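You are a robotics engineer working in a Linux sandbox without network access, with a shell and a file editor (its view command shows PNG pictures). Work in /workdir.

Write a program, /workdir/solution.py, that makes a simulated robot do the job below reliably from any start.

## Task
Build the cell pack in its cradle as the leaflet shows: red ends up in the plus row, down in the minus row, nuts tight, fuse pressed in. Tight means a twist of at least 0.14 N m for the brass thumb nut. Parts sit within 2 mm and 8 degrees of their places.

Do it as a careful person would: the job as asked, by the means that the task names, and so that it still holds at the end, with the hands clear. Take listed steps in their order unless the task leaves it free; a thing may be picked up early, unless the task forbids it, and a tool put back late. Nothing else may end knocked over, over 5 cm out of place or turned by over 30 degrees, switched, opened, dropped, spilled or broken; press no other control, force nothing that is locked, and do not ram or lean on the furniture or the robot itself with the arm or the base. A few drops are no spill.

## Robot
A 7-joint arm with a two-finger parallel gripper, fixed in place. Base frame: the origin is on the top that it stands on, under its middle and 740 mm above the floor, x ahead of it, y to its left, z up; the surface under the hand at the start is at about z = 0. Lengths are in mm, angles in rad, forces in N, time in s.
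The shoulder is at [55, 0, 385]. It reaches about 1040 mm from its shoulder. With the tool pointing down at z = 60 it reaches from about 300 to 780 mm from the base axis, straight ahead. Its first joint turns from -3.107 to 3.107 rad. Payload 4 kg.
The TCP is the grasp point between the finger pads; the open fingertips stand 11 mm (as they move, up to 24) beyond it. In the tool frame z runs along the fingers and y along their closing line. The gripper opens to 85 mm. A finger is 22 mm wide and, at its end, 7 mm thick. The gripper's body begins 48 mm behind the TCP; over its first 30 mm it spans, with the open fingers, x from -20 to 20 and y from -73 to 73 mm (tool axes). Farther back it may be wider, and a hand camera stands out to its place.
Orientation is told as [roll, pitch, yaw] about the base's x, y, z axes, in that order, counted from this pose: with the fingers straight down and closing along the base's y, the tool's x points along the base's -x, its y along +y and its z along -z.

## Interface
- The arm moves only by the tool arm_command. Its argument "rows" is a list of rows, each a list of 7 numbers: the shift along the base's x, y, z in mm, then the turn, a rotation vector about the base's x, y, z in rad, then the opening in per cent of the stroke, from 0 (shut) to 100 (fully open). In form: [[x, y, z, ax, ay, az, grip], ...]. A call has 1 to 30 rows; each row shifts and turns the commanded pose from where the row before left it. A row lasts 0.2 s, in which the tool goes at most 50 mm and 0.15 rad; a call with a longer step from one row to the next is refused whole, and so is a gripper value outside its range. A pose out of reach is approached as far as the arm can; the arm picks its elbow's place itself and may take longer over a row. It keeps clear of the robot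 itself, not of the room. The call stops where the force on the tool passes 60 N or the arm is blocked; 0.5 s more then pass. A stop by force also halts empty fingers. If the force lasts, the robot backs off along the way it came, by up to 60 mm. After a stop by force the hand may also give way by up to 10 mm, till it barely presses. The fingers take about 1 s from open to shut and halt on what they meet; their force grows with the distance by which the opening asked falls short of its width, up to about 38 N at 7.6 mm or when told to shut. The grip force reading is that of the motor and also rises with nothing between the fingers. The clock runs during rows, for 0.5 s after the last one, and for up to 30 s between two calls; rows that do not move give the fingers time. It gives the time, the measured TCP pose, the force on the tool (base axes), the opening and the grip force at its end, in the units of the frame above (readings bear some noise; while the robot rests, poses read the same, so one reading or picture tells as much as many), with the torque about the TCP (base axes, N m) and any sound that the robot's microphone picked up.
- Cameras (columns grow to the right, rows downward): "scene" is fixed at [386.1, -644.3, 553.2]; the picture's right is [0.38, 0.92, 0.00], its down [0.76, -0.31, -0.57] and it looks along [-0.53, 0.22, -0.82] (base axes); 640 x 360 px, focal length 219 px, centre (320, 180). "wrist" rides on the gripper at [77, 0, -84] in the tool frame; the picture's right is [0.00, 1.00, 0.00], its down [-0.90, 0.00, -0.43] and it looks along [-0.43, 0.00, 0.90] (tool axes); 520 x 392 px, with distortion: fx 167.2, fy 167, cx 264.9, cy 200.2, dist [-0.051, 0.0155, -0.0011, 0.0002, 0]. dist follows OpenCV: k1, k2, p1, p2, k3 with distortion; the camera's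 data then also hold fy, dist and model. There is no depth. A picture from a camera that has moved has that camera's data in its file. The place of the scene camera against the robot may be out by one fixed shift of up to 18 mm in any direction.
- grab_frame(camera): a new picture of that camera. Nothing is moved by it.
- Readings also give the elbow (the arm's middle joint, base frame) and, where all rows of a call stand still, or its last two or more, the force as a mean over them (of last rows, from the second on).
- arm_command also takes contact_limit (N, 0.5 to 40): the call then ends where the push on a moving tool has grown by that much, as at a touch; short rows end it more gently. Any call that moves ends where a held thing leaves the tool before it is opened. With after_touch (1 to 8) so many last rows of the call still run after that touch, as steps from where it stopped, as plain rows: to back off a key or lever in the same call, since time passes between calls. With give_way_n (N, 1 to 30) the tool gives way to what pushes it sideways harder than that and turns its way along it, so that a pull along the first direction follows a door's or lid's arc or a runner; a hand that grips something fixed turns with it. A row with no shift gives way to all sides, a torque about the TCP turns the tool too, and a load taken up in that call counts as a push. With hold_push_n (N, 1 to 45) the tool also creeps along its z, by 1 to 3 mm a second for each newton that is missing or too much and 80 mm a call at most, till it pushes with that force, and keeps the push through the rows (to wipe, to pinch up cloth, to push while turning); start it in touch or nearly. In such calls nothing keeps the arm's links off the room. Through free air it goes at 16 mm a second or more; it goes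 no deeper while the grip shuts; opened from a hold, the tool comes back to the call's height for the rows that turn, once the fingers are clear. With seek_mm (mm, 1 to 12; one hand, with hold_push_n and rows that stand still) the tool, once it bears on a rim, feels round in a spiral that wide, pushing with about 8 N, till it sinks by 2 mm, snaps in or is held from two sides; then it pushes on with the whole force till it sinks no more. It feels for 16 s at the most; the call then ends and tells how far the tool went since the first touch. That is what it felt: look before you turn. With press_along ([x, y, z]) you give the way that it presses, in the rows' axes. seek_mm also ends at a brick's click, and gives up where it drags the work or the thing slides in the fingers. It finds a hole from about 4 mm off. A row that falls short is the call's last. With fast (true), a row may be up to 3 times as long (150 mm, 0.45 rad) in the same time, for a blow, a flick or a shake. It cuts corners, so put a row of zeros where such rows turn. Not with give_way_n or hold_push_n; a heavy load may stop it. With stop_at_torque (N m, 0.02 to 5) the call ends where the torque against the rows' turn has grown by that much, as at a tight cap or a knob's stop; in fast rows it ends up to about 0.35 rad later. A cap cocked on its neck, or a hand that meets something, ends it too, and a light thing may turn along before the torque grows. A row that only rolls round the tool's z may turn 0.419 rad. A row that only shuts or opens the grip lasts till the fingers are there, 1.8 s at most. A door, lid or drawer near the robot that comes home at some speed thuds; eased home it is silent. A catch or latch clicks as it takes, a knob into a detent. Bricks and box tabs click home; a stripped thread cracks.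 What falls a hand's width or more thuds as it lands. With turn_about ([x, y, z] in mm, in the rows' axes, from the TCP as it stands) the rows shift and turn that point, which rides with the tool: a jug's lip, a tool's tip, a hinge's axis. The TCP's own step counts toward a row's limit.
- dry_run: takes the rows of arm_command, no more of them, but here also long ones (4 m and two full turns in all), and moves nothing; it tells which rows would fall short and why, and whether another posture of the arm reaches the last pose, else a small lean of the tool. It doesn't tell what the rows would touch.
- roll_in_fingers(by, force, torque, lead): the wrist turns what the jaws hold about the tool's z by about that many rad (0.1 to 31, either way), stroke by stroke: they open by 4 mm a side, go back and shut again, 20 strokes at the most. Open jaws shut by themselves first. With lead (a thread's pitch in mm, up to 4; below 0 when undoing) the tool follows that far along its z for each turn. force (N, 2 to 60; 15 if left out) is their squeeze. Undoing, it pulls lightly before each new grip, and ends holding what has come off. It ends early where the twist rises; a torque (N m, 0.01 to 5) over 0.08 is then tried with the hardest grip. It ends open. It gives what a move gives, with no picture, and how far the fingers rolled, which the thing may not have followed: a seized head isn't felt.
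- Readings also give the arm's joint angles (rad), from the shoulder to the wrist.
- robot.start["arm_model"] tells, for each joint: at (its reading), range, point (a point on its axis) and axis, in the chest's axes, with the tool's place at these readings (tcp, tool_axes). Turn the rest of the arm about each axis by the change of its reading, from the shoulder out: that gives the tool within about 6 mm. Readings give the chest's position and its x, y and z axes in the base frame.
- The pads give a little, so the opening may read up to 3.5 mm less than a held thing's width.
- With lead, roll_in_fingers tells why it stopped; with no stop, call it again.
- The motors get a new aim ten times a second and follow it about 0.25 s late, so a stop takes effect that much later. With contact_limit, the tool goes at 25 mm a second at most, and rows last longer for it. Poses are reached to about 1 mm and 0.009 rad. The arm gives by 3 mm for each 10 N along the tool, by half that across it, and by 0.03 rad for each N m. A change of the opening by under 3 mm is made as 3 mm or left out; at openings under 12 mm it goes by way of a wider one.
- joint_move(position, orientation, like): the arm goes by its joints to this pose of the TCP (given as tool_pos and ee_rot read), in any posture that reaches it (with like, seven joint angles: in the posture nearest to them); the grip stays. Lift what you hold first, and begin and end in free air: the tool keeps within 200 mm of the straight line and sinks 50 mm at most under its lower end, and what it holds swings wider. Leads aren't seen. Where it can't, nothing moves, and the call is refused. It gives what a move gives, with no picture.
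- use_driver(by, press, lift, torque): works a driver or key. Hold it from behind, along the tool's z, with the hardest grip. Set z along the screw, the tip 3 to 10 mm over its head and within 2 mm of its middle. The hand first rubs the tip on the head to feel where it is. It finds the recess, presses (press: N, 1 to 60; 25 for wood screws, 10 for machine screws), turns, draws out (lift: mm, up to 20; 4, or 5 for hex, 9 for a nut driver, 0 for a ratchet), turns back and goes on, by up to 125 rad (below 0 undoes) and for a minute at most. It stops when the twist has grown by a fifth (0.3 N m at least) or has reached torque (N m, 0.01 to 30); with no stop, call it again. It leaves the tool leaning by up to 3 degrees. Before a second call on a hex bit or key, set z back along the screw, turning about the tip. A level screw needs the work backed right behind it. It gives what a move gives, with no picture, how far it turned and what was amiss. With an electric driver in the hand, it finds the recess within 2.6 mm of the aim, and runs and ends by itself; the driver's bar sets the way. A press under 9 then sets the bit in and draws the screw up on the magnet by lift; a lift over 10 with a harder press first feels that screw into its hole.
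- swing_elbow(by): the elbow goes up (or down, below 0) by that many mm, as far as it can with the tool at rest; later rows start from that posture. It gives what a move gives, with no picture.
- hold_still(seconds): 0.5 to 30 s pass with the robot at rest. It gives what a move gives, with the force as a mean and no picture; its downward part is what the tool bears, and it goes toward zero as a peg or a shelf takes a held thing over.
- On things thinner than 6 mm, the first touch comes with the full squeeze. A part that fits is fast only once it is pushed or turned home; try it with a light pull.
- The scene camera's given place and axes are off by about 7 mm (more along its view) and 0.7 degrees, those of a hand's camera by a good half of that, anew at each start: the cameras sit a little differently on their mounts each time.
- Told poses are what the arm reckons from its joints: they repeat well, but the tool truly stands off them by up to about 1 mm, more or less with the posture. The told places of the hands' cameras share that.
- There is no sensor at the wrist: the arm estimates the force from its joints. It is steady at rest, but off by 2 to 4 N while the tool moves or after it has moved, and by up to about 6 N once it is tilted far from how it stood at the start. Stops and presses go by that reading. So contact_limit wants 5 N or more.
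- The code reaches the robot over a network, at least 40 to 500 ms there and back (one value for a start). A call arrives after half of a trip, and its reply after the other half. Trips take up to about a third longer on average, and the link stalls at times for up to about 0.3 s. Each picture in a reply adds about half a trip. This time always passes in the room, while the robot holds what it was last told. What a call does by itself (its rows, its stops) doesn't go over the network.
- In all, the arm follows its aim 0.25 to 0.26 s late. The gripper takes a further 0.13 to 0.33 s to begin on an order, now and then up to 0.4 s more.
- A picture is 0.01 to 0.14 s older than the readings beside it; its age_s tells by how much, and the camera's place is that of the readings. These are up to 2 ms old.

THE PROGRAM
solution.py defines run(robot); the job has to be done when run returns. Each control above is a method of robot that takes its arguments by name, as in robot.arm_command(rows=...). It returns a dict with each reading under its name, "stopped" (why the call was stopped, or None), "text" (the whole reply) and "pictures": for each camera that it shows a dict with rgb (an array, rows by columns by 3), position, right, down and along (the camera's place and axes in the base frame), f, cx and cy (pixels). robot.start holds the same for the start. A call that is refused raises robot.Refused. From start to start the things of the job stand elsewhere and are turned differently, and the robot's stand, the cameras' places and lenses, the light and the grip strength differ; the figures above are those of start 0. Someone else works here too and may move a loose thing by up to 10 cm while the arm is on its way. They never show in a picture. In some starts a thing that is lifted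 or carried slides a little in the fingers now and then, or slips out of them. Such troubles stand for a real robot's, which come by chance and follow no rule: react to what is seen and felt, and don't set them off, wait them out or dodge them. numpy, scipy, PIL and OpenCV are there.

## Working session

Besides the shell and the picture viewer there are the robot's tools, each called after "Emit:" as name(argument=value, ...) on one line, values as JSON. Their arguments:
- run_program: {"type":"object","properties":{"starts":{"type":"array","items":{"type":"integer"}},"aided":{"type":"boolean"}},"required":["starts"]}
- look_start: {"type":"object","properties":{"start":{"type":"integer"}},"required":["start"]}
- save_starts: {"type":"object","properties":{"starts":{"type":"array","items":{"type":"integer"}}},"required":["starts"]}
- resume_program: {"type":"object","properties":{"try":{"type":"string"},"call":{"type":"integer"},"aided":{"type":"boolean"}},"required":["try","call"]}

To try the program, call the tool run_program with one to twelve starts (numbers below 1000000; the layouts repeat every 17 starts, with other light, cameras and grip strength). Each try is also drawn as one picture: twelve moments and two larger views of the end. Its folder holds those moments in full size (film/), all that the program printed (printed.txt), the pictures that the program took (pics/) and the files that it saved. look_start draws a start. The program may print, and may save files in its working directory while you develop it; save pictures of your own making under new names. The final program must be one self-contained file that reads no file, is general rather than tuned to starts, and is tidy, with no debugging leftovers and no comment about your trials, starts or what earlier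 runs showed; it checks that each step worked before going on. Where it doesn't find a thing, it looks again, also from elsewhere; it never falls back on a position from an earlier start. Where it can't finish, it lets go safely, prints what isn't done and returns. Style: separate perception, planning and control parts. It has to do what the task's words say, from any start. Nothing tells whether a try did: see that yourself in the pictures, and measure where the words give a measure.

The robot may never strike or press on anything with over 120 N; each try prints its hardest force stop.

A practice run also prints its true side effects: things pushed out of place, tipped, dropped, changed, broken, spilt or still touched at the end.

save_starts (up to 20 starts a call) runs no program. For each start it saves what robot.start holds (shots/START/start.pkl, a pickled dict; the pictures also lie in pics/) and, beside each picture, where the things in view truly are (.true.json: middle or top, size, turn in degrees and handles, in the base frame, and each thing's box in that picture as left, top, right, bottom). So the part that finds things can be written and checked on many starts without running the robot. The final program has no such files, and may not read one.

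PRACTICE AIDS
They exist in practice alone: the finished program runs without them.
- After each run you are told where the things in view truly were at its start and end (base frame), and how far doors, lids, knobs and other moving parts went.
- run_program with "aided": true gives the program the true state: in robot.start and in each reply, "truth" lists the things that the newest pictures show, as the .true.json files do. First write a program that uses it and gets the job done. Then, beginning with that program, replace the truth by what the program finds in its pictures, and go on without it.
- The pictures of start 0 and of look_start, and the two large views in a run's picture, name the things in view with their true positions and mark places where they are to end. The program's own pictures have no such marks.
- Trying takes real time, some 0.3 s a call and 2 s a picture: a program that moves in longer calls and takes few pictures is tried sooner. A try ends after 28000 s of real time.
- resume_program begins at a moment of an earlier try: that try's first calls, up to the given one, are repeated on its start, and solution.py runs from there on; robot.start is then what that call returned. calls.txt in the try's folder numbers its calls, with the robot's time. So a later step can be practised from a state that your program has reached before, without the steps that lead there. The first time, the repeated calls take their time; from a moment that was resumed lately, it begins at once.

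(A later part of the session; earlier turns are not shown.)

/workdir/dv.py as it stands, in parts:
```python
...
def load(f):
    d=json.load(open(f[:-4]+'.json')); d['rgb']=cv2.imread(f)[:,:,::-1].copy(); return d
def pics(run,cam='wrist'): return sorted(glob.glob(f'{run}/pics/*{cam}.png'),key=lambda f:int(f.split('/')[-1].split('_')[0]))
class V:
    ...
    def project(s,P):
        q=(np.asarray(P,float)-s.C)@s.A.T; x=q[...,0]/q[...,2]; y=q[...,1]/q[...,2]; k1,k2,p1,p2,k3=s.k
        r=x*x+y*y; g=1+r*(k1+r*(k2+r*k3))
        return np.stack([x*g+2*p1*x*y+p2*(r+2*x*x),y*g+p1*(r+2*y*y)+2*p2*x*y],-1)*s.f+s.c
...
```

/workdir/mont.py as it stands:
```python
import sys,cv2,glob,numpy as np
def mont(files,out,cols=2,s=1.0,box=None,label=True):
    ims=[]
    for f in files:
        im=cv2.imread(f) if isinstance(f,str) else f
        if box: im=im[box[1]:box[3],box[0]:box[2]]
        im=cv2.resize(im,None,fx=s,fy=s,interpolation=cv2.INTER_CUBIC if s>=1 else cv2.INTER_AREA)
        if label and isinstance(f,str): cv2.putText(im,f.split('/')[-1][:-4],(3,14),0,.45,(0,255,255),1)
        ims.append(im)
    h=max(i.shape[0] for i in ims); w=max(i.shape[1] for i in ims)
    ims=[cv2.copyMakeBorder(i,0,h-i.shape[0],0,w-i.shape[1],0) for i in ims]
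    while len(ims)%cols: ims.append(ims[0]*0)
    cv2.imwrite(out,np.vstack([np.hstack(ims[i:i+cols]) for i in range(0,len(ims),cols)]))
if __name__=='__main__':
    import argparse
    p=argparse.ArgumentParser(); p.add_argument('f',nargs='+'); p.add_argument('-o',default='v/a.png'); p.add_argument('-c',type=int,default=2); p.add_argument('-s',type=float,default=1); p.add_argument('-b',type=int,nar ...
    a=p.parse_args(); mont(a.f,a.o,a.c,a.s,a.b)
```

Emit:
run_program(starts=[0,1,4,5,6,7,9,10,11,12,14,15], aided=true)

```text
start 0: the program ran to its end; ended at 36 s after 30 calls; force stops 0; side effects: none; picture: runs/008_start0/film.png
truly, at the start (base frame, mm): pack cell middle [121.0, -239.0, 33.0], turned -112.0 degrees; pack cell middle [251.0, -244.0, 43.0], turned -90.0 degrees; pack cell middle [209.0, -286.0, 43.0], turned -90.0 degrees; pack cell middle [337.0, -148.0, 43.0], turned 77.0 degrees; pack cell middle [209.0, -574.0, 43.0], turned -90.0 degrees; pack cell middle [232.0, -707.0, 43.0], turned -151.0 degrees; pack cell middle [193.0, -328.0, 43.0], turned -166.0 degrees; pack cell middle [251.0, -616.0, 43.0], turned -90.0 degrees; spacer sleeve middle [185.0, -437.0, 32.0], turned -105.0 degrees; bus bar middle [330.0, -240.0, 25.0], turned -85.0 degrees; spacer sleeve middle [228.0, -764.0, 32.0], turned 96.0 degrees; bus bar middle [408.0, -256.0, 23.0], turned 149.0 degrees; cell grid middle [338.0, -381.0, 21.0], turned -76.0 degrees; protection board middle [385.0, -605.0, 23.0], turned -95.0 degrees; brass thumb nut middle [340.0, -489.0, 15.0], turned 63.0 degrees; brass thumb nut middle [451.0, -458.0, 15.0], turned 97.0 degrees
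truly, at the end (base frame, mm): pack cell middle [121.0, -239.0, 33.0], turned -112.0 degrees; pack cell middle [251.0, -244.0, 43.0], turned -90.0 degrees; pack cell middle [209.0, -286.0, 43.0], turned -90.0 degrees; pack cell middle [337.0, -148.0, 43.0], turned 77.0 degrees; pack cell middle [209.0, -574.0, 43.0], turned -90.0 degrees; pack cell middle [232.0, -707.0, 43.0], turned -151.0 degrees; pack cell middle [193.0, -328.0, 43.0], turned -166.0 degrees; pack cell middle [251.0, -616.0, 43.0], turned -90.0 degrees; spacer sleeve middle [185.0, -437.0, 32.0], turned -105.0 degrees; bus bar middle [330.0, -240.0, 25.0], turned -85.0 degrees; spacer sleeve middle [228.0, -764.0, 32.0], turned 96.0 degrees; bus bar middle [408.0, -256.0, 23.0], turned 149.0 degrees; cell grid middle [338.0, -381.0, 21.0], turned -76.0 degrees; protection board middle [385.0, -605.0, 23.0], turned -95.0 degrees; brass thumb nut middle [340.0, -489.0, 15.0], turned 63.0 degrees; brass thumb nut middle [451.0, -458.0, 15.0], turned 97.0 degrees

start 1: the program ran to its end; ended at 38 s after 30 calls; force stops 0; side effects: none; picture: runs/008_start1/film.png
truly, at the start (base frame, mm): pack cell middle [164.0, -196.0, 43.0], turned -132.0 degrees; pack cell middle [251.0, -194.0, 43.0], turned -90.0 degrees; pack cell middle [209.0, -236.0, 43.0], turned -90.0 degrees; pack cell middle [266.0, -160.0, 43.0], turned 59.0 degrees; pack cell middle [209.0, -524.0, 43.0], turned -90.0 degrees; pack cell middle [233.0, -678.0, 43.0], turned -53.0 degrees; pack cell middle [170.0, -370.0, 43.0], turned -87.0 degrees; pack cell middle [251.0, -566.0, 43.0], turned -90.0 degrees; spacer sleeve middle [125.0, -239.0, 22.0], turned 124.0 degrees; bus bar middle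 [301.0, -274.0, 18.0], turned 180.0 degrees; spacer sleeve middle [283.0, -577.0, 32.0], turned 64.0 degrees; bus bar middle [329.0, -170.0, 25.0], turned -91.0 degrees; cell grid middle [416.0, -339.0, 20.0], turned -88.0 degrees; protection board middle [385.0, -555.0, 23.0], turned -95.0 degrees; brass thumb nut middle [315.0, -540.0, 15.0], turned -90.0 degrees; brass thumb nut middle [315.0, -595.0, 15.0], turned -90.0 degrees
truly, at the end (base frame, mm): pack cell middle [164.0, -196.0, 43.0], turned -132.0 degrees; pack cell middle [251.0, -194.0, 43.0], turned -90.0 degrees; pack cell middle [209.0, -236.0, 43.0], turned -90.0 degrees; pack cell middle [266.0, -160.0, 43.0], turned 59.0 degrees; pack cell middle [209.0, -524.0, 43.0], turned -90.0 degrees; pack cell middle [233.0, -678.0, 43.0], turned -53.0 degrees; pack cell middle [170.0, -370.0, 43.0], turned -87.0 degrees; pack cell middle [251.0, -566.0, 43.0], turned -90.0 degrees; spacer sleeve middle [125.0, -239.0, 22.0], turned 124.0 degrees; bus bar middle [301.0, -274.0, 18.0], turned 180.0 degrees; spacer sleeve middle [283.0, -577.0, 32.0], turned 64.0 degrees; bus bar middle [329.0, -170.0, 25.0], turned -91.0 degrees; cell grid middle [416.0, -339.0, 20.0], turned -88.0 degrees; protection board middle [385.0, -555.0, 23.0], turned -95.0 degrees; brass thumb nut middle [315.0, -540.0, 15.0], turned -90.0 degrees; brass thumb nut middle [315.0, -595.0, 15.0], turned -90.0 degrees

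start 4: the program ran to its end; ended at 46 s after 30 calls; force stops 0; side effects: none; picture: runs/008_start4/film.png
truly, at the start (base frame, mm): pack cell middle [278.0, 199.0, 43.0], turned -125.0 degrees; pack cell middle [194.0, 251.0, 43.0], turned 0.0 degrees; pack cell middle [236.0, 209.0, 43.0], turned 0.0 degrees; pack cell middle [114.0, 268.0, 43.0], turned -172.0 degrees; pack cell middle [524.0, 209.0, 43.0], turned 0.0 degrees; pack cell middle [699.0, 231.0, 43.0], turned -104.0 degrees; pack cell middle [450.0, 194.0, 43.0], turned -2.0 degrees; pack cell middle [566.0, 251.0, 43.0], turned 0.0 degrees; spacer sleeve middle [340.0, 132.0, 22.0], turned -98.0 degrees; bus bar middle [204.0, 426.0, 18.0], turned -170.0 degrees; spacer sleeve middle [655.0, 229.0, 32.0], turned 98.0 degrees; bus bar middle [179.0, 339.0, 23.0], turned 21.0 degrees; cell grid middle [375.0, 375.0, 23.0], turned 3.0 degrees; protection board middle [555.0, 385.0, 23.0], turned -5.0 degrees; brass thumb nut middle [454.0, 441.0, 15.0], turned 24.0 degrees; brass thumb nut middle [595.0, 315.0, 15.0], turned 0.0 degrees
truly, at the end (base frame, mm): pack cell middle [278.0, 199.0, 43.0], turned -125.0 degrees; pack cell middle [194.0, 251.0, 43.0], turned 0.0 degrees; pack cell middle [236.0, 209.0, 43.0], turned 0.0 degrees; pack cell middle [114.0, 268.0, 43.0], turned -172.0 degrees; pack cell middle [524.0, 209.0, 43.0], turned 0.0 degrees; pack cell middle [699.0, 231.0, 43.0], turned -104.0 degrees; pack cell middle [450.0, 194.0, 43.0], turned -2.0 degrees; pack cell middle [566.0, 251.0, 43.0], turned 0.0 degrees; spacer sleeve middle [340.0, 132.0, 22.0], turned -98.0 degrees; bus bar middle [204.0, 426.0, 18.0], turned -170.0 degrees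; spacer sleeve middle [655.0, 229.0, 32.0], turned 98.0 degrees; bus bar middle [179.0, 339.0, 23.0], turned 21.0 degrees; cell grid middle [375.0, 375.0, 23.0], turned 3.0 degrees; protection board middle [555.0, 385.0, 23.0], turned -5.0 degrees; brass thumb nut middle [454.0, 441.0, 15.0], turned 24.0 degrees; brass thumb nut middle [595.0, 315.0, 15.0], turned 0.0 degrees

start 5: the program ran to its end; ended at 44 s after 30 calls; force stops 0; side effects: none; picture: runs/008_start5/film.png
truly, at the start (base frame, mm): pack cell middle [269.0, 121.0, 33.0], turned -16.0 degrees; pack cell middle [194.0, 251.0, 43.0], turned 0.0 degrees; pack cell middle [236.0, 209.0, 43.0], turned 0.0 degrees; pack cell middle [82.0, 313.0, 43.0], turned 99.0 degrees; pack cell middle [524.0, 209.0, 43.0], turned 0.0 degrees; pack cell middle [664.0, 286.0, 43.0], turned -68.0 degrees; pack cell middle [499.0, 122.0, 33.0], turned 96.0 degrees; pack cell middle [566.0, 251.0, 43.0], turned 0.0 degrees; spacer sleeve middle [347.0, 137.0, 22.0], turned 99.0 degrees; bus bar middle [160.0, 450.0, 18.0], turned -175.0 degrees; spacer sleeve middle [489.0, 278.0, 32.0], turned -84.0 degrees; bus bar middle [166.0, 339.0, 25.0], turned 67.0 degrees; cell grid middle [400.0, 391.0, 21.0], turned -54.0 degrees; protection board middle [555.0, 385.0, 23.0], turned -5.0 degrees; brass thumb nut middle [401.0, 316.0, 15.0], turned 117.0 degrees; brass thumb nut middle [521.0, 327.0, 15.0], turned 174.0 degrees
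truly, at the end (base frame, mm): pack cell middle [269.0, 121.0, 33.0], turned -16.0 degrees; pack cell middle [194.0, 251.0, 43.0], turned 0.0 degrees; pack cell middle [236.0, 209.0, 43.0], turned 0.0 degrees; pack cell middle [82.0, 313.0, 43.0], turned 99.0 degrees; pack cell middle [524.0, 209.0, 43.0], turned 0.0 degrees; pack cell middle [664.0, 286.0, 43.0], turned -68.0 degrees; pack cell middle [499.0, 122.0, 33.0], turned 96.0 degrees; pack cell middle [566.0, 251.0, 43.0], turned 0.0 degrees; spacer sleeve middle [347.0, 137.0, 22.0], turned 99.0 degrees; bus bar middle [160.0, 450.0, 18.0], turned -175.0 degrees; spacer sleeve middle [489.0, 278.0, 32.0], turned -84.0 degrees; bus bar middle [166.0, 339.0, 25.0], turned 67.0 degrees; cell grid middle [400.0, 391.0, 21.0], turned -54.0 degrees; protection board middle [555.0, 385.0, 23.0], turned -5.0 degrees; brass thumb nut middle [401.0, 316.0, 15.0], turned 117.0 degrees; brass thumb nut middle [521.0, 327.0, 15.0], turned 174.0 degrees

start 6: the program ran to its end; ended at 51 s after 30 calls; force stops 0; side effects: none; picture: runs/008_start6/film.png
truly, at the start (base frame, mm): pack cell middle [288.0, 160.0, 43.0], turned -117.0 degrees; pack cell middle [194.0, 251.0, 43.0], turned 0.0 degrees; pack cell middle [236.0, 209.0, 43.0], turned 0.0 degrees; pack cell middle [144.0, 277.0, 43.0], turned 6.0 degrees; pack cell middle [524.0, 209.0, 43.0], turned 0.0 degrees; pack cell middle [711.0, 235.0, 43.0], turned -142.0 degrees; pack cell middle [585.0, 116.0, 33.0], turned -67.0 degrees; pack cell middle [566.0, 251.0, 43.0], turned 0.0 degrees; spacer sleeve middle [414.0, 122.0, 22.0], turned -18.0 degrees; bus bar middle [190.0, 330.0, 25.0], turned 5.0 degrees; spacer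 sleeve middle [713.0, 179.0, 32.0], turned -10.0 degrees; bus bar middle [162.0, 414.0, 18.0], turned -124.0 degrees; cell grid middle [406.0, 380.0, 21.0], turned 114.0 degrees; protection board middle [555.0, 385.0, 23.0], turned -5.0 degrees; cell pack leaflet middle [380.0, 572.0, 133.0], turned 0.0 degrees; cell pack work board middle [380.0, 305.0, 13.0], turned 0.0 degrees
truly, at the end (base frame, mm): pack cell middle [288.0, 160.0, 43.0], turned -117.0 degrees; pack cell middle [194.0, 251.0, 43.0], turned 0.0 degrees; pack cell middle [236.0, 209.0, 43.0], turned 0.0 degrees; pack cell middle [144.0, 277.0, 43.0], turned 6.0 degrees; pack cell middle [524.0, 209.0, 43.0], turned 0.0 degrees; pack cell middle [711.0, 235.0, 43.0], turned -142.0 degrees; pack cell middle [585.0, 116.0, 33.0], turned -67.0 degrees; pack cell middle [566.0, 251.0, 43.0], turned 0.0 degrees; spacer sleeve middle [414.0, 122.0, 22.0], turned -18.0 degrees; bus bar middle [190.0, 330.0, 25.0], turned 5.0 degrees; spacer sleeve middle [713.0, 179.0, 32.0], turned -10.0 degrees; bus bar middle [162.0, 414.0, 18.0], turned -124.0 degrees; cell grid middle [406.0, 380.0, 21.0], turned 114.0 degrees; protection board middle [555.0, 385.0, 23.0], turned -5.0 degrees; brass thumb nut middle [462.0, 313.0, 15.0], turned 178.0 degrees; brass thumb nut middle [547.0, 300.0, 15.0], turned -172.0 degrees

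start 7: the program ran to its end; ended at 41 s after 30 calls; force stops 0; side effects: none; picture: runs/008_start7/film.png
truly, at the start (base frame, mm): pack cell middle [289.0, 184.0, 43.0], turned -118.0 degrees; pack cell middle [194.0, 251.0, 43.0], turned 0.0 degrees; pack cell middle [236.0, 209.0, 43.0], turned 0.0 degrees; pack cell middle [104.0, 335.0, 43.0], turned 144.0 degrees; pack cell middle [524.0, 209.0, 43.0], turned 0.0 degrees; pack cell middle [541.0, 288.0, 43.0], turned -5.0 degrees; pack cell middle [565.0, 123.0, 33.0], turned 119.0 degrees; pack cell middle [566.0, 251.0, 43.0], turned 0.0 degrees; spacer sleeve middle [250.0, 174.0, 32.0], turned -130.0 degrees; bus bar middle [217.0, 442.0, 18.0], turned -6.0 degrees; spacer sleeve middle [671.0, 190.0, 32.0], turned 58.0 degrees; bus bar middle [196.0, 344.0, 23.0], turned -152.0 degrees; cell grid middle [414.0, 382.0, 22.0], turned -116.0 degrees; protection board middle [555.0, 385.0, 23.0], turned -5.0 degrees; brass thumb nut middle [499.0, 451.0, 15.0], turned -176.0 degrees; brass thumb nut middle [310.0, 404.0, 15.0], turned -77.0 degrees
truly, at the end (base frame, mm): pack cell middle [289.0, 184.0, 43.0], turned -118.0 degrees; pack cell middle [194.0, 251.0, 43.0], turned 0.0 degrees; pack cell middle [236.0, 209.0, 43.0], turned 0.0 degrees; pack cell middle [104.0, 335.0, 43.0], turned 144.0 degrees; pack cell middle [524.0, 209.0, 43.0], turned 0.0 degrees; pack cell middle [541.0, 288.0, 43.0], turned -5.0 degrees; pack cell middle [565.0, 123.0, 33.0], turned 119.0 degrees; pack cell middle [566.0, 251.0, 43.0], turned 0.0 degrees; spacer sleeve middle [250.0, 174.0, 32.0], turned -130.0 degrees; bus bar middle [217.0, 442.0, 18.0], turned -6.0 degrees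; spacer sleeve middle [671.0, 190.0, 32.0], turned 58.0 degrees; bus bar middle [196.0, 344.0, 23.0], turned -152.0 degrees; cell grid middle [414.0, 382.0, 22.0], turned -116.0 degrees; protection board middle [555.0, 385.0, 23.0], turned -5.0 degrees; brass thumb nut middle [499.0, 451.0, 15.0], turned -176.0 degrees; brass thumb nut middle [310.0, 404.0, 15.0], turned -77.0 degrees

start 9: the program ran to its end; ended at 53 s after 30 calls; force stops 0; side effects: none; picture: runs/008_start9/film.png
truly, at the start (base frame, mm): pack cell middle [299.0, 192.0, 43.0], turned -144.0 degrees; pack cell middle [194.0, 251.0, 43.0], turned 0.0 degrees; pack cell middle [236.0, 209.0, 43.0], turned 0.0 degrees; pack cell middle [236.0, 251.0, 43.0], turned 0.0 degrees; pack cell middle [524.0, 209.0, 43.0], turned 0.0 degrees; pack cell middle [719.0, 220.0, 43.0], turned 18.0 degrees; pack cell middle [481.0, 166.0, 43.0], turned -161.0 degrees; pack cell middle [566.0, 251.0, 43.0], turned 0.0 degrees; spacer sleeve middle [135.0, 220.0, 32.0], turned 0.0 degrees; bus bar middle [236.0, 320.0, 18.0], turned 20.0 degrees; spacer sleeve middle [635.0, 281.0, 32.0], turned 102.0 degrees; bus bar middle [190.0, 385.0, 25.0], turned -4.0 degrees; cell grid middle [396.0, 408.0, 20.0], turned 172.0 degrees; protection board middle [555.0, 385.0, 23.0], turned -5.0 degrees; brass thumb nut middle [520.0, 321.0, 15.0], turned 141.0 degrees; brass thumb nut middle [335.0, 321.0, 15.0], turned -92.0 degrees
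truly, at the end (base frame, mm): pack cell middle [299.0, 192.0, 43.0], turned -144.0 degrees; pack cell middle [194.0, 251.0, 43.0], turned 0.0 degrees; pack cell middle [236.0, 209.0, 43.0], turned 0.0 degrees; pack cell middle [236.0, 251.0, 43.0], turned 0.0 degrees; pack cell middle [524.0, 209.0, 43.0], turned 0.0 degrees; pack cell middle [719.0, 220.0, 43.0], turned 18.0 degrees; pack cell middle [481.0, 166.0, 43.0], turned -161.0 degrees; pack cell middle [566.0, 251.0, 43.0], turned 0.0 degrees; spacer sleeve middle [135.0, 220.0, 32.0], turned 0.0 degrees; bus bar middle [236.0, 320.0, 18.0], turned 20.0 degrees; spacer sleeve middle [635.0, 281.0, 32.0], turned 102.0 degrees; bus bar middle [190.0, 385.0, 25.0], turned -4.0 degrees; cell grid middle [396.0, 408.0, 20.0], turned 172.0 degrees; protection board middle [555.0, 385.0, 23.0], turned -5.0 degrees; brass thumb nut middle [520.0, 321.0, 15.0], turned 141.0 degrees; brass thumb nut middle [335.0, 321.0, 15.0], turned -92.0 degrees

start 10: the program ran to its end; ended at 45 s after 30 calls; force stops 0; side effects: none; picture: runs/008_start10/film.png
truly, at the start (base frame, mm): pack cell middle [319.0, 109.0, 33.0], turned -60.0 degrees; pack cell middle [194.0, 251.0, 43.0], turned 0.0 degrees; pack cell middle [236.0, 209.0, 43.0], turned 0.0 degrees; pack cell middle [236.0, 251.0, 43.0], turned 0.0 degrees; pack cell middle [524.0, 209.0, 43.0], turned 0.0 degrees; pack cell middle [711.0, 313.0, 43.0], turned -171.0 degrees; pack cell middle [380.0, 167.0, 43.0], turned -145.0 degrees; pack cell middle [566.0, 251.0, 43.0], turned 0.0 degrees; spacer sleeve middle [452.0, 177.0, 32.0], turned 63.0 degrees; bus bar middle [185.0, 301.0, 18.0], turned -173.0 degrees;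 spacer sleeve middle [608.0, 273.0, 32.0], turned 119.0 degrees; bus bar middle [242.0, 412.0, 18.0], turned -60.0 degrees; cell grid middle [380.0, 405.0, 22.0], turned 30.0 degrees; protection board middle [555.0, 385.0, 23.0], turned -5.0 degrees; brass thumb nut middle [540.0, 315.0, 15.0], turned 0.0 degrees; brass thumb nut middle [595.0, 315.0, 15.0], turned 0.0 degrees
truly, at the end (base frame, mm): pack cell middle [319.0, 109.0, 33.0], turned -60.0 degrees; pack cell middle [194.0, 251.0, 43.0], turned 0.0 degrees; pack cell middle [236.0, 209.0, 43.0], turned 0.0 degrees; pack cell middle [236.0, 251.0, 43.0], turned 0.0 degrees; pack cell middle [524.0, 209.0, 43.0], turned 0.0 degrees; pack cell middle [711.0, 313.0, 43.0], turned -171.0 degrees; pack cell middle [380.0, 167.0, 43.0], turned -145.0 degrees; pack cell middle [566.0, 251.0, 43.0], turned 0.0 degrees; spacer sleeve middle [452.0, 177.0, 32.0], turned 63.0 degrees; bus bar middle [185.0, 301.0, 18.0], turned -173.0 degrees; spacer sleeve middle [608.0, 273.0, 32.0], turned 119.0 degrees; bus bar middle [242.0, 412.0, 18.0], turned -60.0 degrees; cell grid middle [380.0, 405.0, 22.0], turned 30.0 degrees; protection board middle [555.0, 385.0, 23.0], turned -5.0 degrees; brass thumb nut middle [540.0, 315.0, 15.0], turned 0.0 degrees; brass thumb nut middle [595.0, 315.0, 15.0], turned 0.0 degrees

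start 11: the program ran to its end; ended at 40 s after 30 calls; force stops 0; side effects: none; picture: runs/008_start11/film.png
truly, at the start (base frame, mm): pack cell middle [273.0, 140.0, 33.0], turned 153.0 degrees; pack cell middle [194.0, 251.0, 43.0], turned 0.0 degrees; pack cell middle [236.0, 209.0, 43.0], turned 0.0 degrees; pack cell middle [147.0, 274.0, 43.0], turned -66.0 degrees; pack cell middle [524.0, 209.0, 43.0], turned 0.0 degrees; pack cell middle [728.0, 286.0, 43.0], turned -174.0 degrees; pack cell middle [381.0, 200.0, 43.0], turned -66.0 degrees; pack cell middle [566.0, 251.0, 43.0], turned 0.0 degrees; spacer sleeve middle [209.0, 134.0, 22.0], turned 75.0 degrees; bus bar middle [190.0, 330.0, 25.0], turned 5.0 degrees; spacer sleeve middle [708.0, 181.0, 32.0], turned -156.0 degrees; bus bar middle [244.0, 388.0, 18.0], turned 149.0 degrees; cell grid middle [375.0, 375.0, 23.0], turned 3.0 degrees; protection board middle [555.0, 385.0, 23.0], turned -5.0 degrees; brass thumb nut middle [428.0, 436.0, 15.0], turned -93.0 degrees; brass thumb nut middle [512.0, 444.0, 15.0], turned 160.0 degrees
truly, at the end (base frame, mm): pack cell middle [273.0, 140.0, 33.0], turned 153.0 degrees; pack cell middle [194.0, 251.0, 43.0], turned 0.0 degrees; pack cell middle [236.0, 209.0, 43.0], turned 0.0 degrees; pack cell middle [147.0, 274.0, 43.0], turned -66.0 degrees; pack cell middle [524.0, 209.0, 43.0], turned 0.0 degrees; pack cell middle [728.0, 286.0, 43.0], turned -174.0 degrees; pack cell middle [381.0, 200.0, 43.0], turned -66.0 degrees; pack cell middle [566.0, 251.0, 43.0], turned 0.0 degrees; spacer sleeve middle [209.0, 134.0, 22.0], turned 75.0 degrees; bus bar middle [190.0, 330.0, 25.0], turned 5.0 degrees; spacer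 sleeve middle [708.0, 181.0, 32.0], turned -156.0 degrees; bus bar middle [244.0, 388.0, 18.0], turned 149.0 degrees; cell grid middle [375.0, 375.0, 23.0], turned 3.0 degrees; protection board middle [555.0, 385.0, 23.0], turned -5.0 degrees; brass thumb nut middle [428.0, 436.0, 15.0], turned -93.0 degrees; brass thumb nut middle [512.0, 444.0, 15.0], turned 160.0 degrees

start 12: the program ran to its end; ended at 39 s after 30 calls; force stops 0; side effects: none; picture: runs/008_start12/film.png
truly, at the start (base frame, mm): pack cell middle [342.0, 130.0, 33.0], turned -166.0 degrees; pack cell middle [194.0, 251.0, 43.0], turned 0.0 degrees; pack cell middle [236.0, 209.0, 43.0], turned 0.0 degrees; pack cell middle [236.0, 251.0, 43.0], turned 0.0 degrees; pack cell middle [524.0, 209.0, 43.0], turned 0.0 degrees; pack cell middle [688.0, 172.0, 43.0], turned 123.0 degrees; pack cell middle [415.0, 138.0, 33.0], turned -144.0 degrees; pack cell middle [566.0, 251.0, 43.0], turned 0.0 degrees; spacer sleeve middle [256.0, 156.0, 32.0], turned 154.0 degrees; bus bar middle [221.0, 355.0, 18.0], turned -177.0 degrees; spacer sleeve middle [599.0, 125.0, 22.0], turned -74.0 degrees; bus bar middle [240.0, 427.0, 18.0], turned 37.0 degrees; cell grid middle [375.0, 430.0, 16.0], turned 178.0 degrees; protection board middle [555.0, 385.0, 23.0], turned -5.0 degrees; brass thumb nut middle [528.0, 301.0, 15.0], turned -97.0 degrees; brass thumb nut middle [576.0, 321.0, 15.0], turned 108.0 degrees
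truly, at the end (base frame, mm): pack cell middle [342.0, 130.0, 33.0], turned -166.0 degrees; pack cell middle [194.0, 251.0, 43.0], turned 0.0 degrees; pack cell middle [236.0, 209.0, 43.0], turned 0.0 degrees; pack cell middle [236.0, 251.0, 43.0], turned 0.0 degrees; pack cell middle [524.0, 209.0, 43.0], turned 0.0 degrees; pack cell middle [688.0, 172.0, 43.0], turned 123.0 degrees; pack cell middle [415.0, 138.0, 33.0], turned -144.0 degrees; pack cell middle [566.0, 251.0, 43.0], turned 0.0 degrees; spacer sleeve middle [256.0, 156.0, 32.0], turned 154.0 degrees; bus bar middle [221.0, 355.0, 18.0], turned -177.0 degrees; spacer sleeve middle [599.0, 125.0, 22.0], turned -74.0 degrees; bus bar middle [240.0, 427.0, 18.0], turned 37.0 degrees; cell grid middle [375.0, 430.0, 16.0], turned 178.0 degrees; protection board middle [555.0, 385.0, 23.0], turned -5.0 degrees; brass thumb nut middle [528.0, 301.0, 15.0], turned -97.0 degrees; brass thumb nut middle [576.0, 321.0, 15.0], turned 108.0 degrees

start 14: the program ran to its end; ended at 47 s after 30 calls; force stops 0; side effects: none; picture: runs/008_start14/film.png
truly, at the start (base frame, mm): pack cell middle [294.0, -51.0, 43.0], turned -156.0 degrees; pack cell middle [244.0, 111.0, 43.0], turned -45.0 degrees; pack cell middle [244.0, 52.0, 43.0], turned -45.0 degrees; pack cell middle [184.0, 209.0, 43.0], turned -63.0 degrees; pack cell middle [448.0, -152.0, 43.0], turned -45.0 degrees; pack cell middle [548.0, -276.0, 43.0], turned 81.0 degrees; pack cell middle [392.0, -198.0, 33.0], turned 91.0 degrees; pack cell middle [507.0, -152.0, 43.0], turned -45.0 degrees; spacer sleeve middle [250.0, 9.0, 32.0], turned -138.0 degrees; bus bar middle [338.0, 132.0, 18.0], turned 46.0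 degrees; spacer sleeve middle [617.0, -218.0, 32.0], turned 23.0 degrees; bus bar middle [342.0, 237.0, 22.0], turned -72.0 degrees; cell grid middle [447.0, 105.0, 22.0], turned 167.0 degrees; protection board middle [594.0, -49.0, 23.0], turned -50.0 degrees; brass thumb nut middle [501.0, 4.0, 15.0], turned 57.0 degrees; brass thumb nut middle [581.0, -124.0, 15.0], turned -132.0 degrees
truly, at the end (base frame, mm): pack cell middle [294.0, -51.0, 43.0], turned -156.0 degrees; pack cell middle [244.0, 111.0, 43.0], turned -45.0 degrees; pack cell middle [244.0, 52.0, 43.0], turned -45.0 degrees; pack cell middle [184.0, 209.0, 43.0], turned -63.0 degrees; pack cell middle [448.0, -152.0, 43.0], turned -45.0 degrees; pack cell middle [548.0, -276.0, 43.0], turned 81.0 degrees; pack cell middle [392.0, -198.0, 33.0], turned 91.0 degrees; pack cell middle [507.0, -152.0, 43.0], turned -45.0 degrees; spacer sleeve middle [250.0, 9.0, 32.0], turned -138.0 degrees; bus bar middle [338.0, 132.0, 18.0], turned 46.0 degrees; spacer sleeve middle [617.0, -218.0, 32.0], turned 23.0 degrees; bus bar middle [342.0, 237.0, 22.0], turned -72.0 degrees; cell grid middle [447.0, 105.0, 22.0], turned 167.0 degrees; protection board middle [594.0, -49.0, 23.0], turned -50.0 degrees; brass thumb nut middle [501.0, 4.0, 15.0], turned 57.0 degrees; brass thumb nut middle [581.0, -124.0, 15.0], turned -132.0 degrees

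start 15: the program ran to its end; ended at 42 s after 30 calls; force stops 0; side effects: none; picture: runs/008_start15/film.png
truly, at the start (base frame, mm): pack cell middle [324.0, 104.0, 9.0], turned -173.0 degrees; pack cell middle [194.0, 251.0, 43.0], turned 0.0 degrees; pack cell middle [236.0, 209.0, 43.0], turned 0.0 degrees; pack cell middle [90.0, 325.0, 43.0], turned -168.0 degrees; pack cell middle [524.0, 209.0, 43.0], turned 0.0 degrees; pack cell middle [677.0, 169.0, 43.0], turned -149.0 degrees; pack cell middle [434.0, 157.0, 43.0], turned 35.0 degrees; pack cell middle [566.0, 251.0, 43.0], turned 0.0 degrees; spacer sleeve middle [191.0, 136.0, 22.0], turned 110.0 degrees; bus bar middle [211.0, 313.0, 16.0], turned -170.0 degrees; spacer sleeve middle [647.0, 211.0, 32.0], turned 45.0 degrees; bus bar middle [190.0, 385.0, 25.0], turned -4.0 degrees; cell grid middle [349.0, 394.0, 20.0], turned -46.0 degrees; protection board middle [555.0, 385.0, 23.0], turned -5.0 degrees; brass thumb nut middle [508.0, 309.0, 15.0], turned 171.0 degrees; brass thumb nut middle [595.0, 315.0, 15.0], turned 0.0 degrees
truly, at the end (base frame, mm): pack cell middle [324.0, 104.0, 9.0], turned -173.0 degrees; pack cell middle [194.0, 251.0, 43.0], turned 0.0 degrees; pack cell middle [236.0, 209.0, 43.0], turned 0.0 degrees; pack cell middle [90.0, 325.0, 43.0], turned -168.0 degrees; pack cell middle [524.0, 209.0, 43.0], turned 0.0 degrees; pack cell middle [677.0, 169.0, 43.0], turned -149.0 degrees; pack cell middle [434.0, 157.0, 43.0], turned 35.0 degrees; pack cell middle [566.0, 251.0, 43.0], turned 0.0 degrees; spacer sleeve middle [191.0, 136.0, 22.0], turned 110.0 degrees; bus bar middle [211.0, 313.0, 16.0], turned -170.0 degrees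; spacer sleeve middle [647.0, 211.0, 32.0], turned 45.0 degrees; bus bar middle [190.0, 385.0, 25.0], turned -4.0 degrees; cell grid middle [349.0, 394.0, 20.0], turned -46.0 degrees; protection board middle [555.0, 385.0, 23.0], turned -5.0 degrees; brass thumb nut middle [508.0, 309.0, 15.0], turned 171.0 degrees; brass thumb nut middle [595.0, 315.0, 15.0], turned 0.0 degrees
```

Emit:
run_program(starts=[13,16], aided=true)

```text
start 13: the program ran to its end; ended at 49 s after 30 calls; force stops 0; side effects: none; picture: runs/009_start13/film.png
truly, at the start (base frame, mm): pack cell middle [518.0, 199.0, 43.0], turned -99.0 degrees; pack cell middle [244.0, 251.0, 43.0], turned 0.0 degrees; pack cell middle [286.0, 209.0, 43.0], turned 0.0 degrees; pack cell middle [132.0, 313.0, 43.0], turned -9.0 degrees; pack cell middle [574.0, 209.0, 43.0], turned 0.0 degrees; pack cell middle [774.0, 208.0, 43.0], turned 128.0 degrees; pack cell middle [420.0, 156.0, 43.0], turned -172.0 degrees; pack cell middle [616.0, 251.0, 43.0], turned 0.0 degrees; spacer sleeve middle [368.0, 201.0, 32.0], turned 82.0 degrees; bus bar middle [240.0, 330.0, 25.0], turned 5.0 degrees; spacer sleeve middle [726.0, 196.0, 32.0], turned 128.0 degrees; bus bar middle [246.0, 425.0, 18.0], turned -168.0 degrees; cell grid middle [429.0, 394.0, 20.0], turned 130.0 degrees; protection board middle [605.0, 385.0, 23.0], turned -5.0 degrees; brass thumb nut middle [578.0, 445.0, 15.0], turned 159.0 degrees; brass thumb nut middle [647.0, 299.0, 15.0], turned -177.0 degrees
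truly, at the end (base frame, mm): pack cell middle [518.0, 199.0, 43.0], turned -99.0 degrees; pack cell middle [244.0, 251.0, 43.0], turned 0.0 degrees; pack cell middle [286.0, 209.0, 43.0], turned 0.0 degrees; pack cell middle [132.0, 313.0, 43.0], turned -9.0 degrees; pack cell middle [574.0, 209.0, 43.0], turned 0.0 degrees; pack cell middle [774.0, 208.0, 43.0], turned 128.0 degrees; pack cell middle [420.0, 156.0, 43.0], turned -172.0 degrees; pack cell middle [616.0, 251.0, 43.0], turned 0.0 degrees; spacer sleeve middle [368.0, 201.0, 32.0], turned 82.0 degrees; bus bar middle [240.0, 330.0, 25.0], turned 5.0 degrees; spacer sleeve middle [726.0, 196.0, 32.0], turned 128.0 degrees; bus bar middle [246.0, 425.0, 18.0], turned -168.0 degrees; cell grid middle [429.0, 394.0, 20.0], turned 130.0 degrees; protection board middle [605.0, 385.0, 23.0], turned -5.0 degrees; brass thumb nut middle [578.0, 445.0, 15.0], turned 159.0 degrees; brass thumb nut middle [647.0, 299.0, 15.0], turned -177.0 degrees

start 16: the program ran to its end; ended at 37 s after 30 calls; force stops 0; side effects: none; picture: runs/009_start16/film.png
truly, at the start (base frame, mm): pack cell middle [321.0, 170.0, 43.0], turned -49.0 degrees; pack cell middle [244.0, 251.0, 43.0], turned 0.0 degrees; pack cell middle [286.0, 209.0, 43.0], turned 0.0 degrees; pack cell middle [145.0, 286.0, 43.0], turned -137.0 degrees; pack cell middle [574.0, 209.0, 43.0], turned 0.0 degrees; pack cell middle [670.0, 182.0, 43.0], turned -179.0 degrees; pack cell middle [598.0, 159.0, 43.0], turned -163.0 degrees; pack cell middle [616.0, 251.0, 43.0], turned 0.0 degrees; spacer sleeve middle [277.0, 133.0, 11.0], turned 147.0 degrees; bus bar middle [238.0, 356.0, 18.0], turned 170.0 degrees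; spacer sleeve middle [535.0, 268.0, 32.0], turned -156.0 degrees; bus bar middle [227.0, 409.0, 18.0], turned 161.0 degrees; cell grid middle [388.0, 372.0, 21.0], turned 103.0 degrees; protection board middle [605.0, 385.0, 23.0], turned -5.0 degrees; brass thumb nut middle [635.0, 449.0, 15.0], turned 173.0 degrees; brass thumb nut middle [515.0, 310.0, 15.0], turned -69.0 degrees
truly, at the end (base frame, mm): pack cell middle [321.0, 170.0, 43.0], turned -49.0 degrees; pack cell middle [244.0, 251.0, 43.0], turned 0.0 degrees; pack cell middle [286.0, 209.0, 43.0], turned 0.0 degrees; pack cell middle [145.0, 286.0, 43.0], turned -137.0 degrees; pack cell middle [574.0, 209.0, 43.0], turned 0.0 degrees; pack cell middle [670.0, 182.0, 43.0], turned -179.0 degrees; pack cell middle [598.0, 159.0, 43.0], turned -163.0 degrees; pack cell middle [616.0, 251.0, 43.0], turned 0.0 degrees; spacer sleeve middle [277.0, 133.0, 11.0], turned 147.0 degrees; bus bar middle [238.0, 356.0, 18.0], turned 170.0 degrees; spacer sleeve middle [535.0, 268.0, 32.0], turned -156.0 degrees; bus bar middle [227.0, 409.0, 18.0], turned 161.0 degrees; cell grid middle [388.0, 372.0, 21.0], turned 103.0 degrees; protection board middle [605.0, 385.0, 23.0], turned -5.0 degrees; brass thumb nut middle [515.0, 310.0, 15.0], turned -69.0 degrees; blade fuse middle [765.0, 215.0, 13.0], turned 77.0 degrees
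```

```bash
cd /workdir; ls runs
```

```text
002_start1
003_start2
004_start2
005_start2
006_start2
007_start2
007_start3
007_start8
008_start0
008_start1
008_start10
008_start11
008_start12
008_start14
008_start15
008_start4
008_start5
008_start6
008_start7
008_start9
009_start13
009_start16
```

```bash
cd /workdir; cat > ds.py <<'E'
from dv import *
def rundir(s): return (glob.glob(f'runs/00[789]_start{s}'))[0]
def truth(s):
    T={}
    for c in ('scene','wrist'):
        for t in json.load(open(f'shots/{s}/pics/000_{c}.true.json'))['things']: T[(t['name'],tuple(t['centre']))]=t
    return list(T.values())
def cradle(s):
    m=[t for t in truth(s) if t['name']=='protection board'][0]
    yaw=np.radians(m['yaw']+5); return np.array(m['centre'])*[1,1,0]-Rot.from_euler('z',yaw).apply([175,130,0]),yaw
E
python3 - <<'E'
from ds import *
from mont import mont
ims=[]
for s in range(17):
    c,yaw=cradle(s); f=pics(rundir(s)); vs=[V(load(x)) for x in f[5:13]]
    res=1.5
    X,Y=np.meshgrid(np.arange(-400,470,res),np.arange(225,-200,-res)); P=Rot.from_euler('z',yaw).apply(np.stack([X,Y,X*0+12],-1).reshape(-1,3)).reshape(X.shape+(3,))+c
    best=np.zeros(X.shape+(3,),np.uint8);bd=np.full(X.shape,1e9)
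    for v in vs:
        uv=v.project(P).astype(np.float32); d=np.linalg.norm(P-v.C,axis=-1); d[(uv[...,1]<4)|(uv[...,1]>222)|(uv[...,0]<0)|(uv[...,0]>519)]=1e9
        im=cv2.remap(v.rgb[:,:,::-1].copy(),uv[...,0],uv[...,1],cv2.INTER_LINEAR); m=d<bd; best[m]=im[m]; bd[m]=d[m]
    cv2.putText(best,str(s),(5,25),0,.8,(0,255,255),2); ims.append(best)
mont(ims[:9],'v/a.png',3); mont(ims[9:],'v/b.png',3)
E
```

```text
(no output)
```

View /workdir/v/a.png

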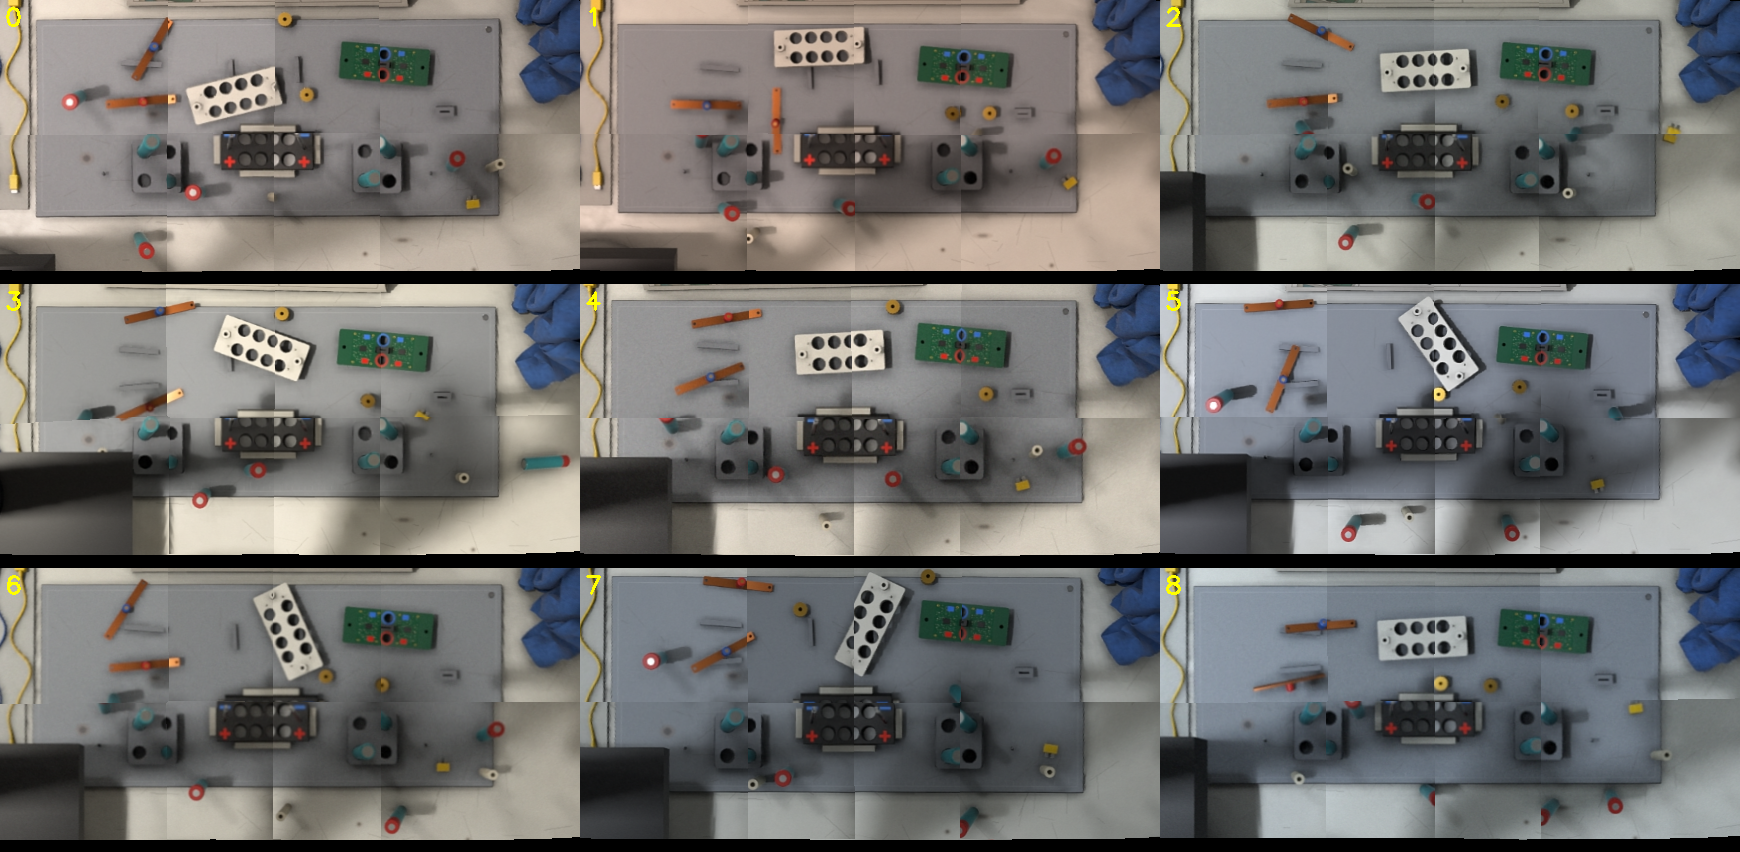

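View /workdir/v/b.png

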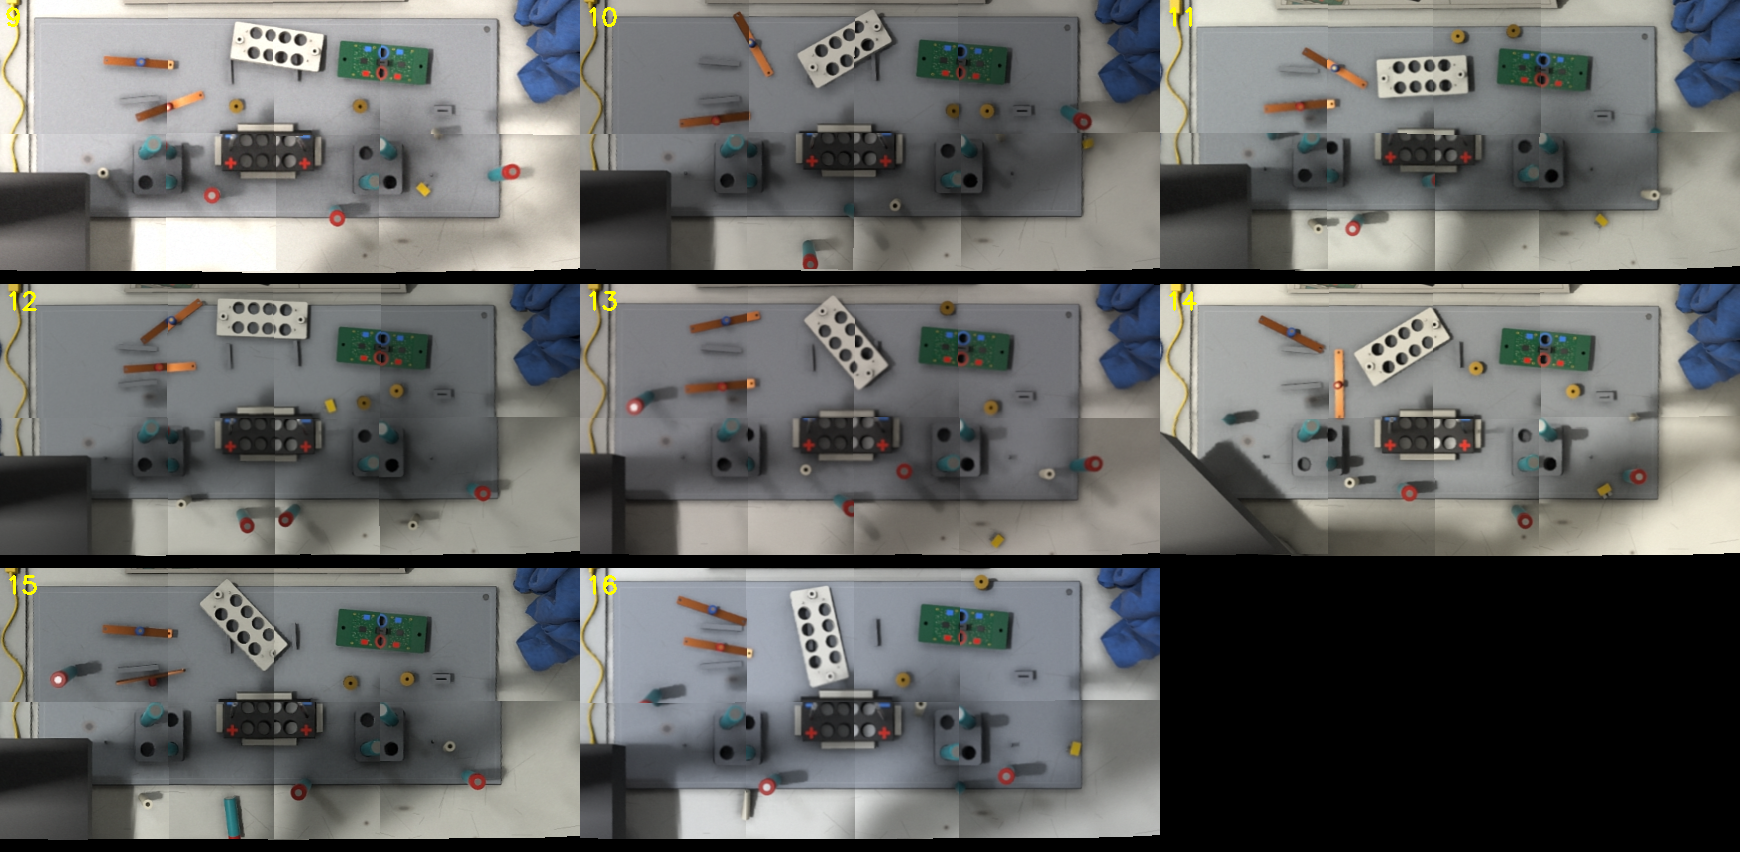

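```bash
cd /workdir; python3 - <<'E'
from ds import *
from mont import mont
ims=[]
for s,p,n in ((3,(232,28,12),4),(12,(95,42,12),2),(9,(235,-58,12),2),(8,(-205,50,14),2),(16,(-153,-122,10),2),(3,(420,-46,9),1),(3,(-245,-35,35),3)):
    c,yaw=cradle(s); f=pics(rundir(s)); vs=[V(load(x)) for x in f[3:15]]
    P=c+Rot.from_euler('z',yaw).apply(p)
    o=[v for v in sorted(vs,key=lambda v:np.linalg.norm(v.C-P)) if 25<v.project(P)[1]<215 and 25<v.project(P)[0]<495][:n]
    for v in o:
        u=v.project(P).astype(int); r=24 if s not in (8,) else 45
        im=cv2.getRectSubPix(v.rgb[:,:,::-1].copy(),(2*r,2*r),tuple(map(float,u))); im=cv2.resize(im,(230,230),interpolation=cv2.INTER_CUBIC); cv2.putText(im,str(s),(5,25),0,.8,(0,255,255),2); ims.append(im)
mont(ims,'v/a.png',8)
E
```

```text
(no output)
```

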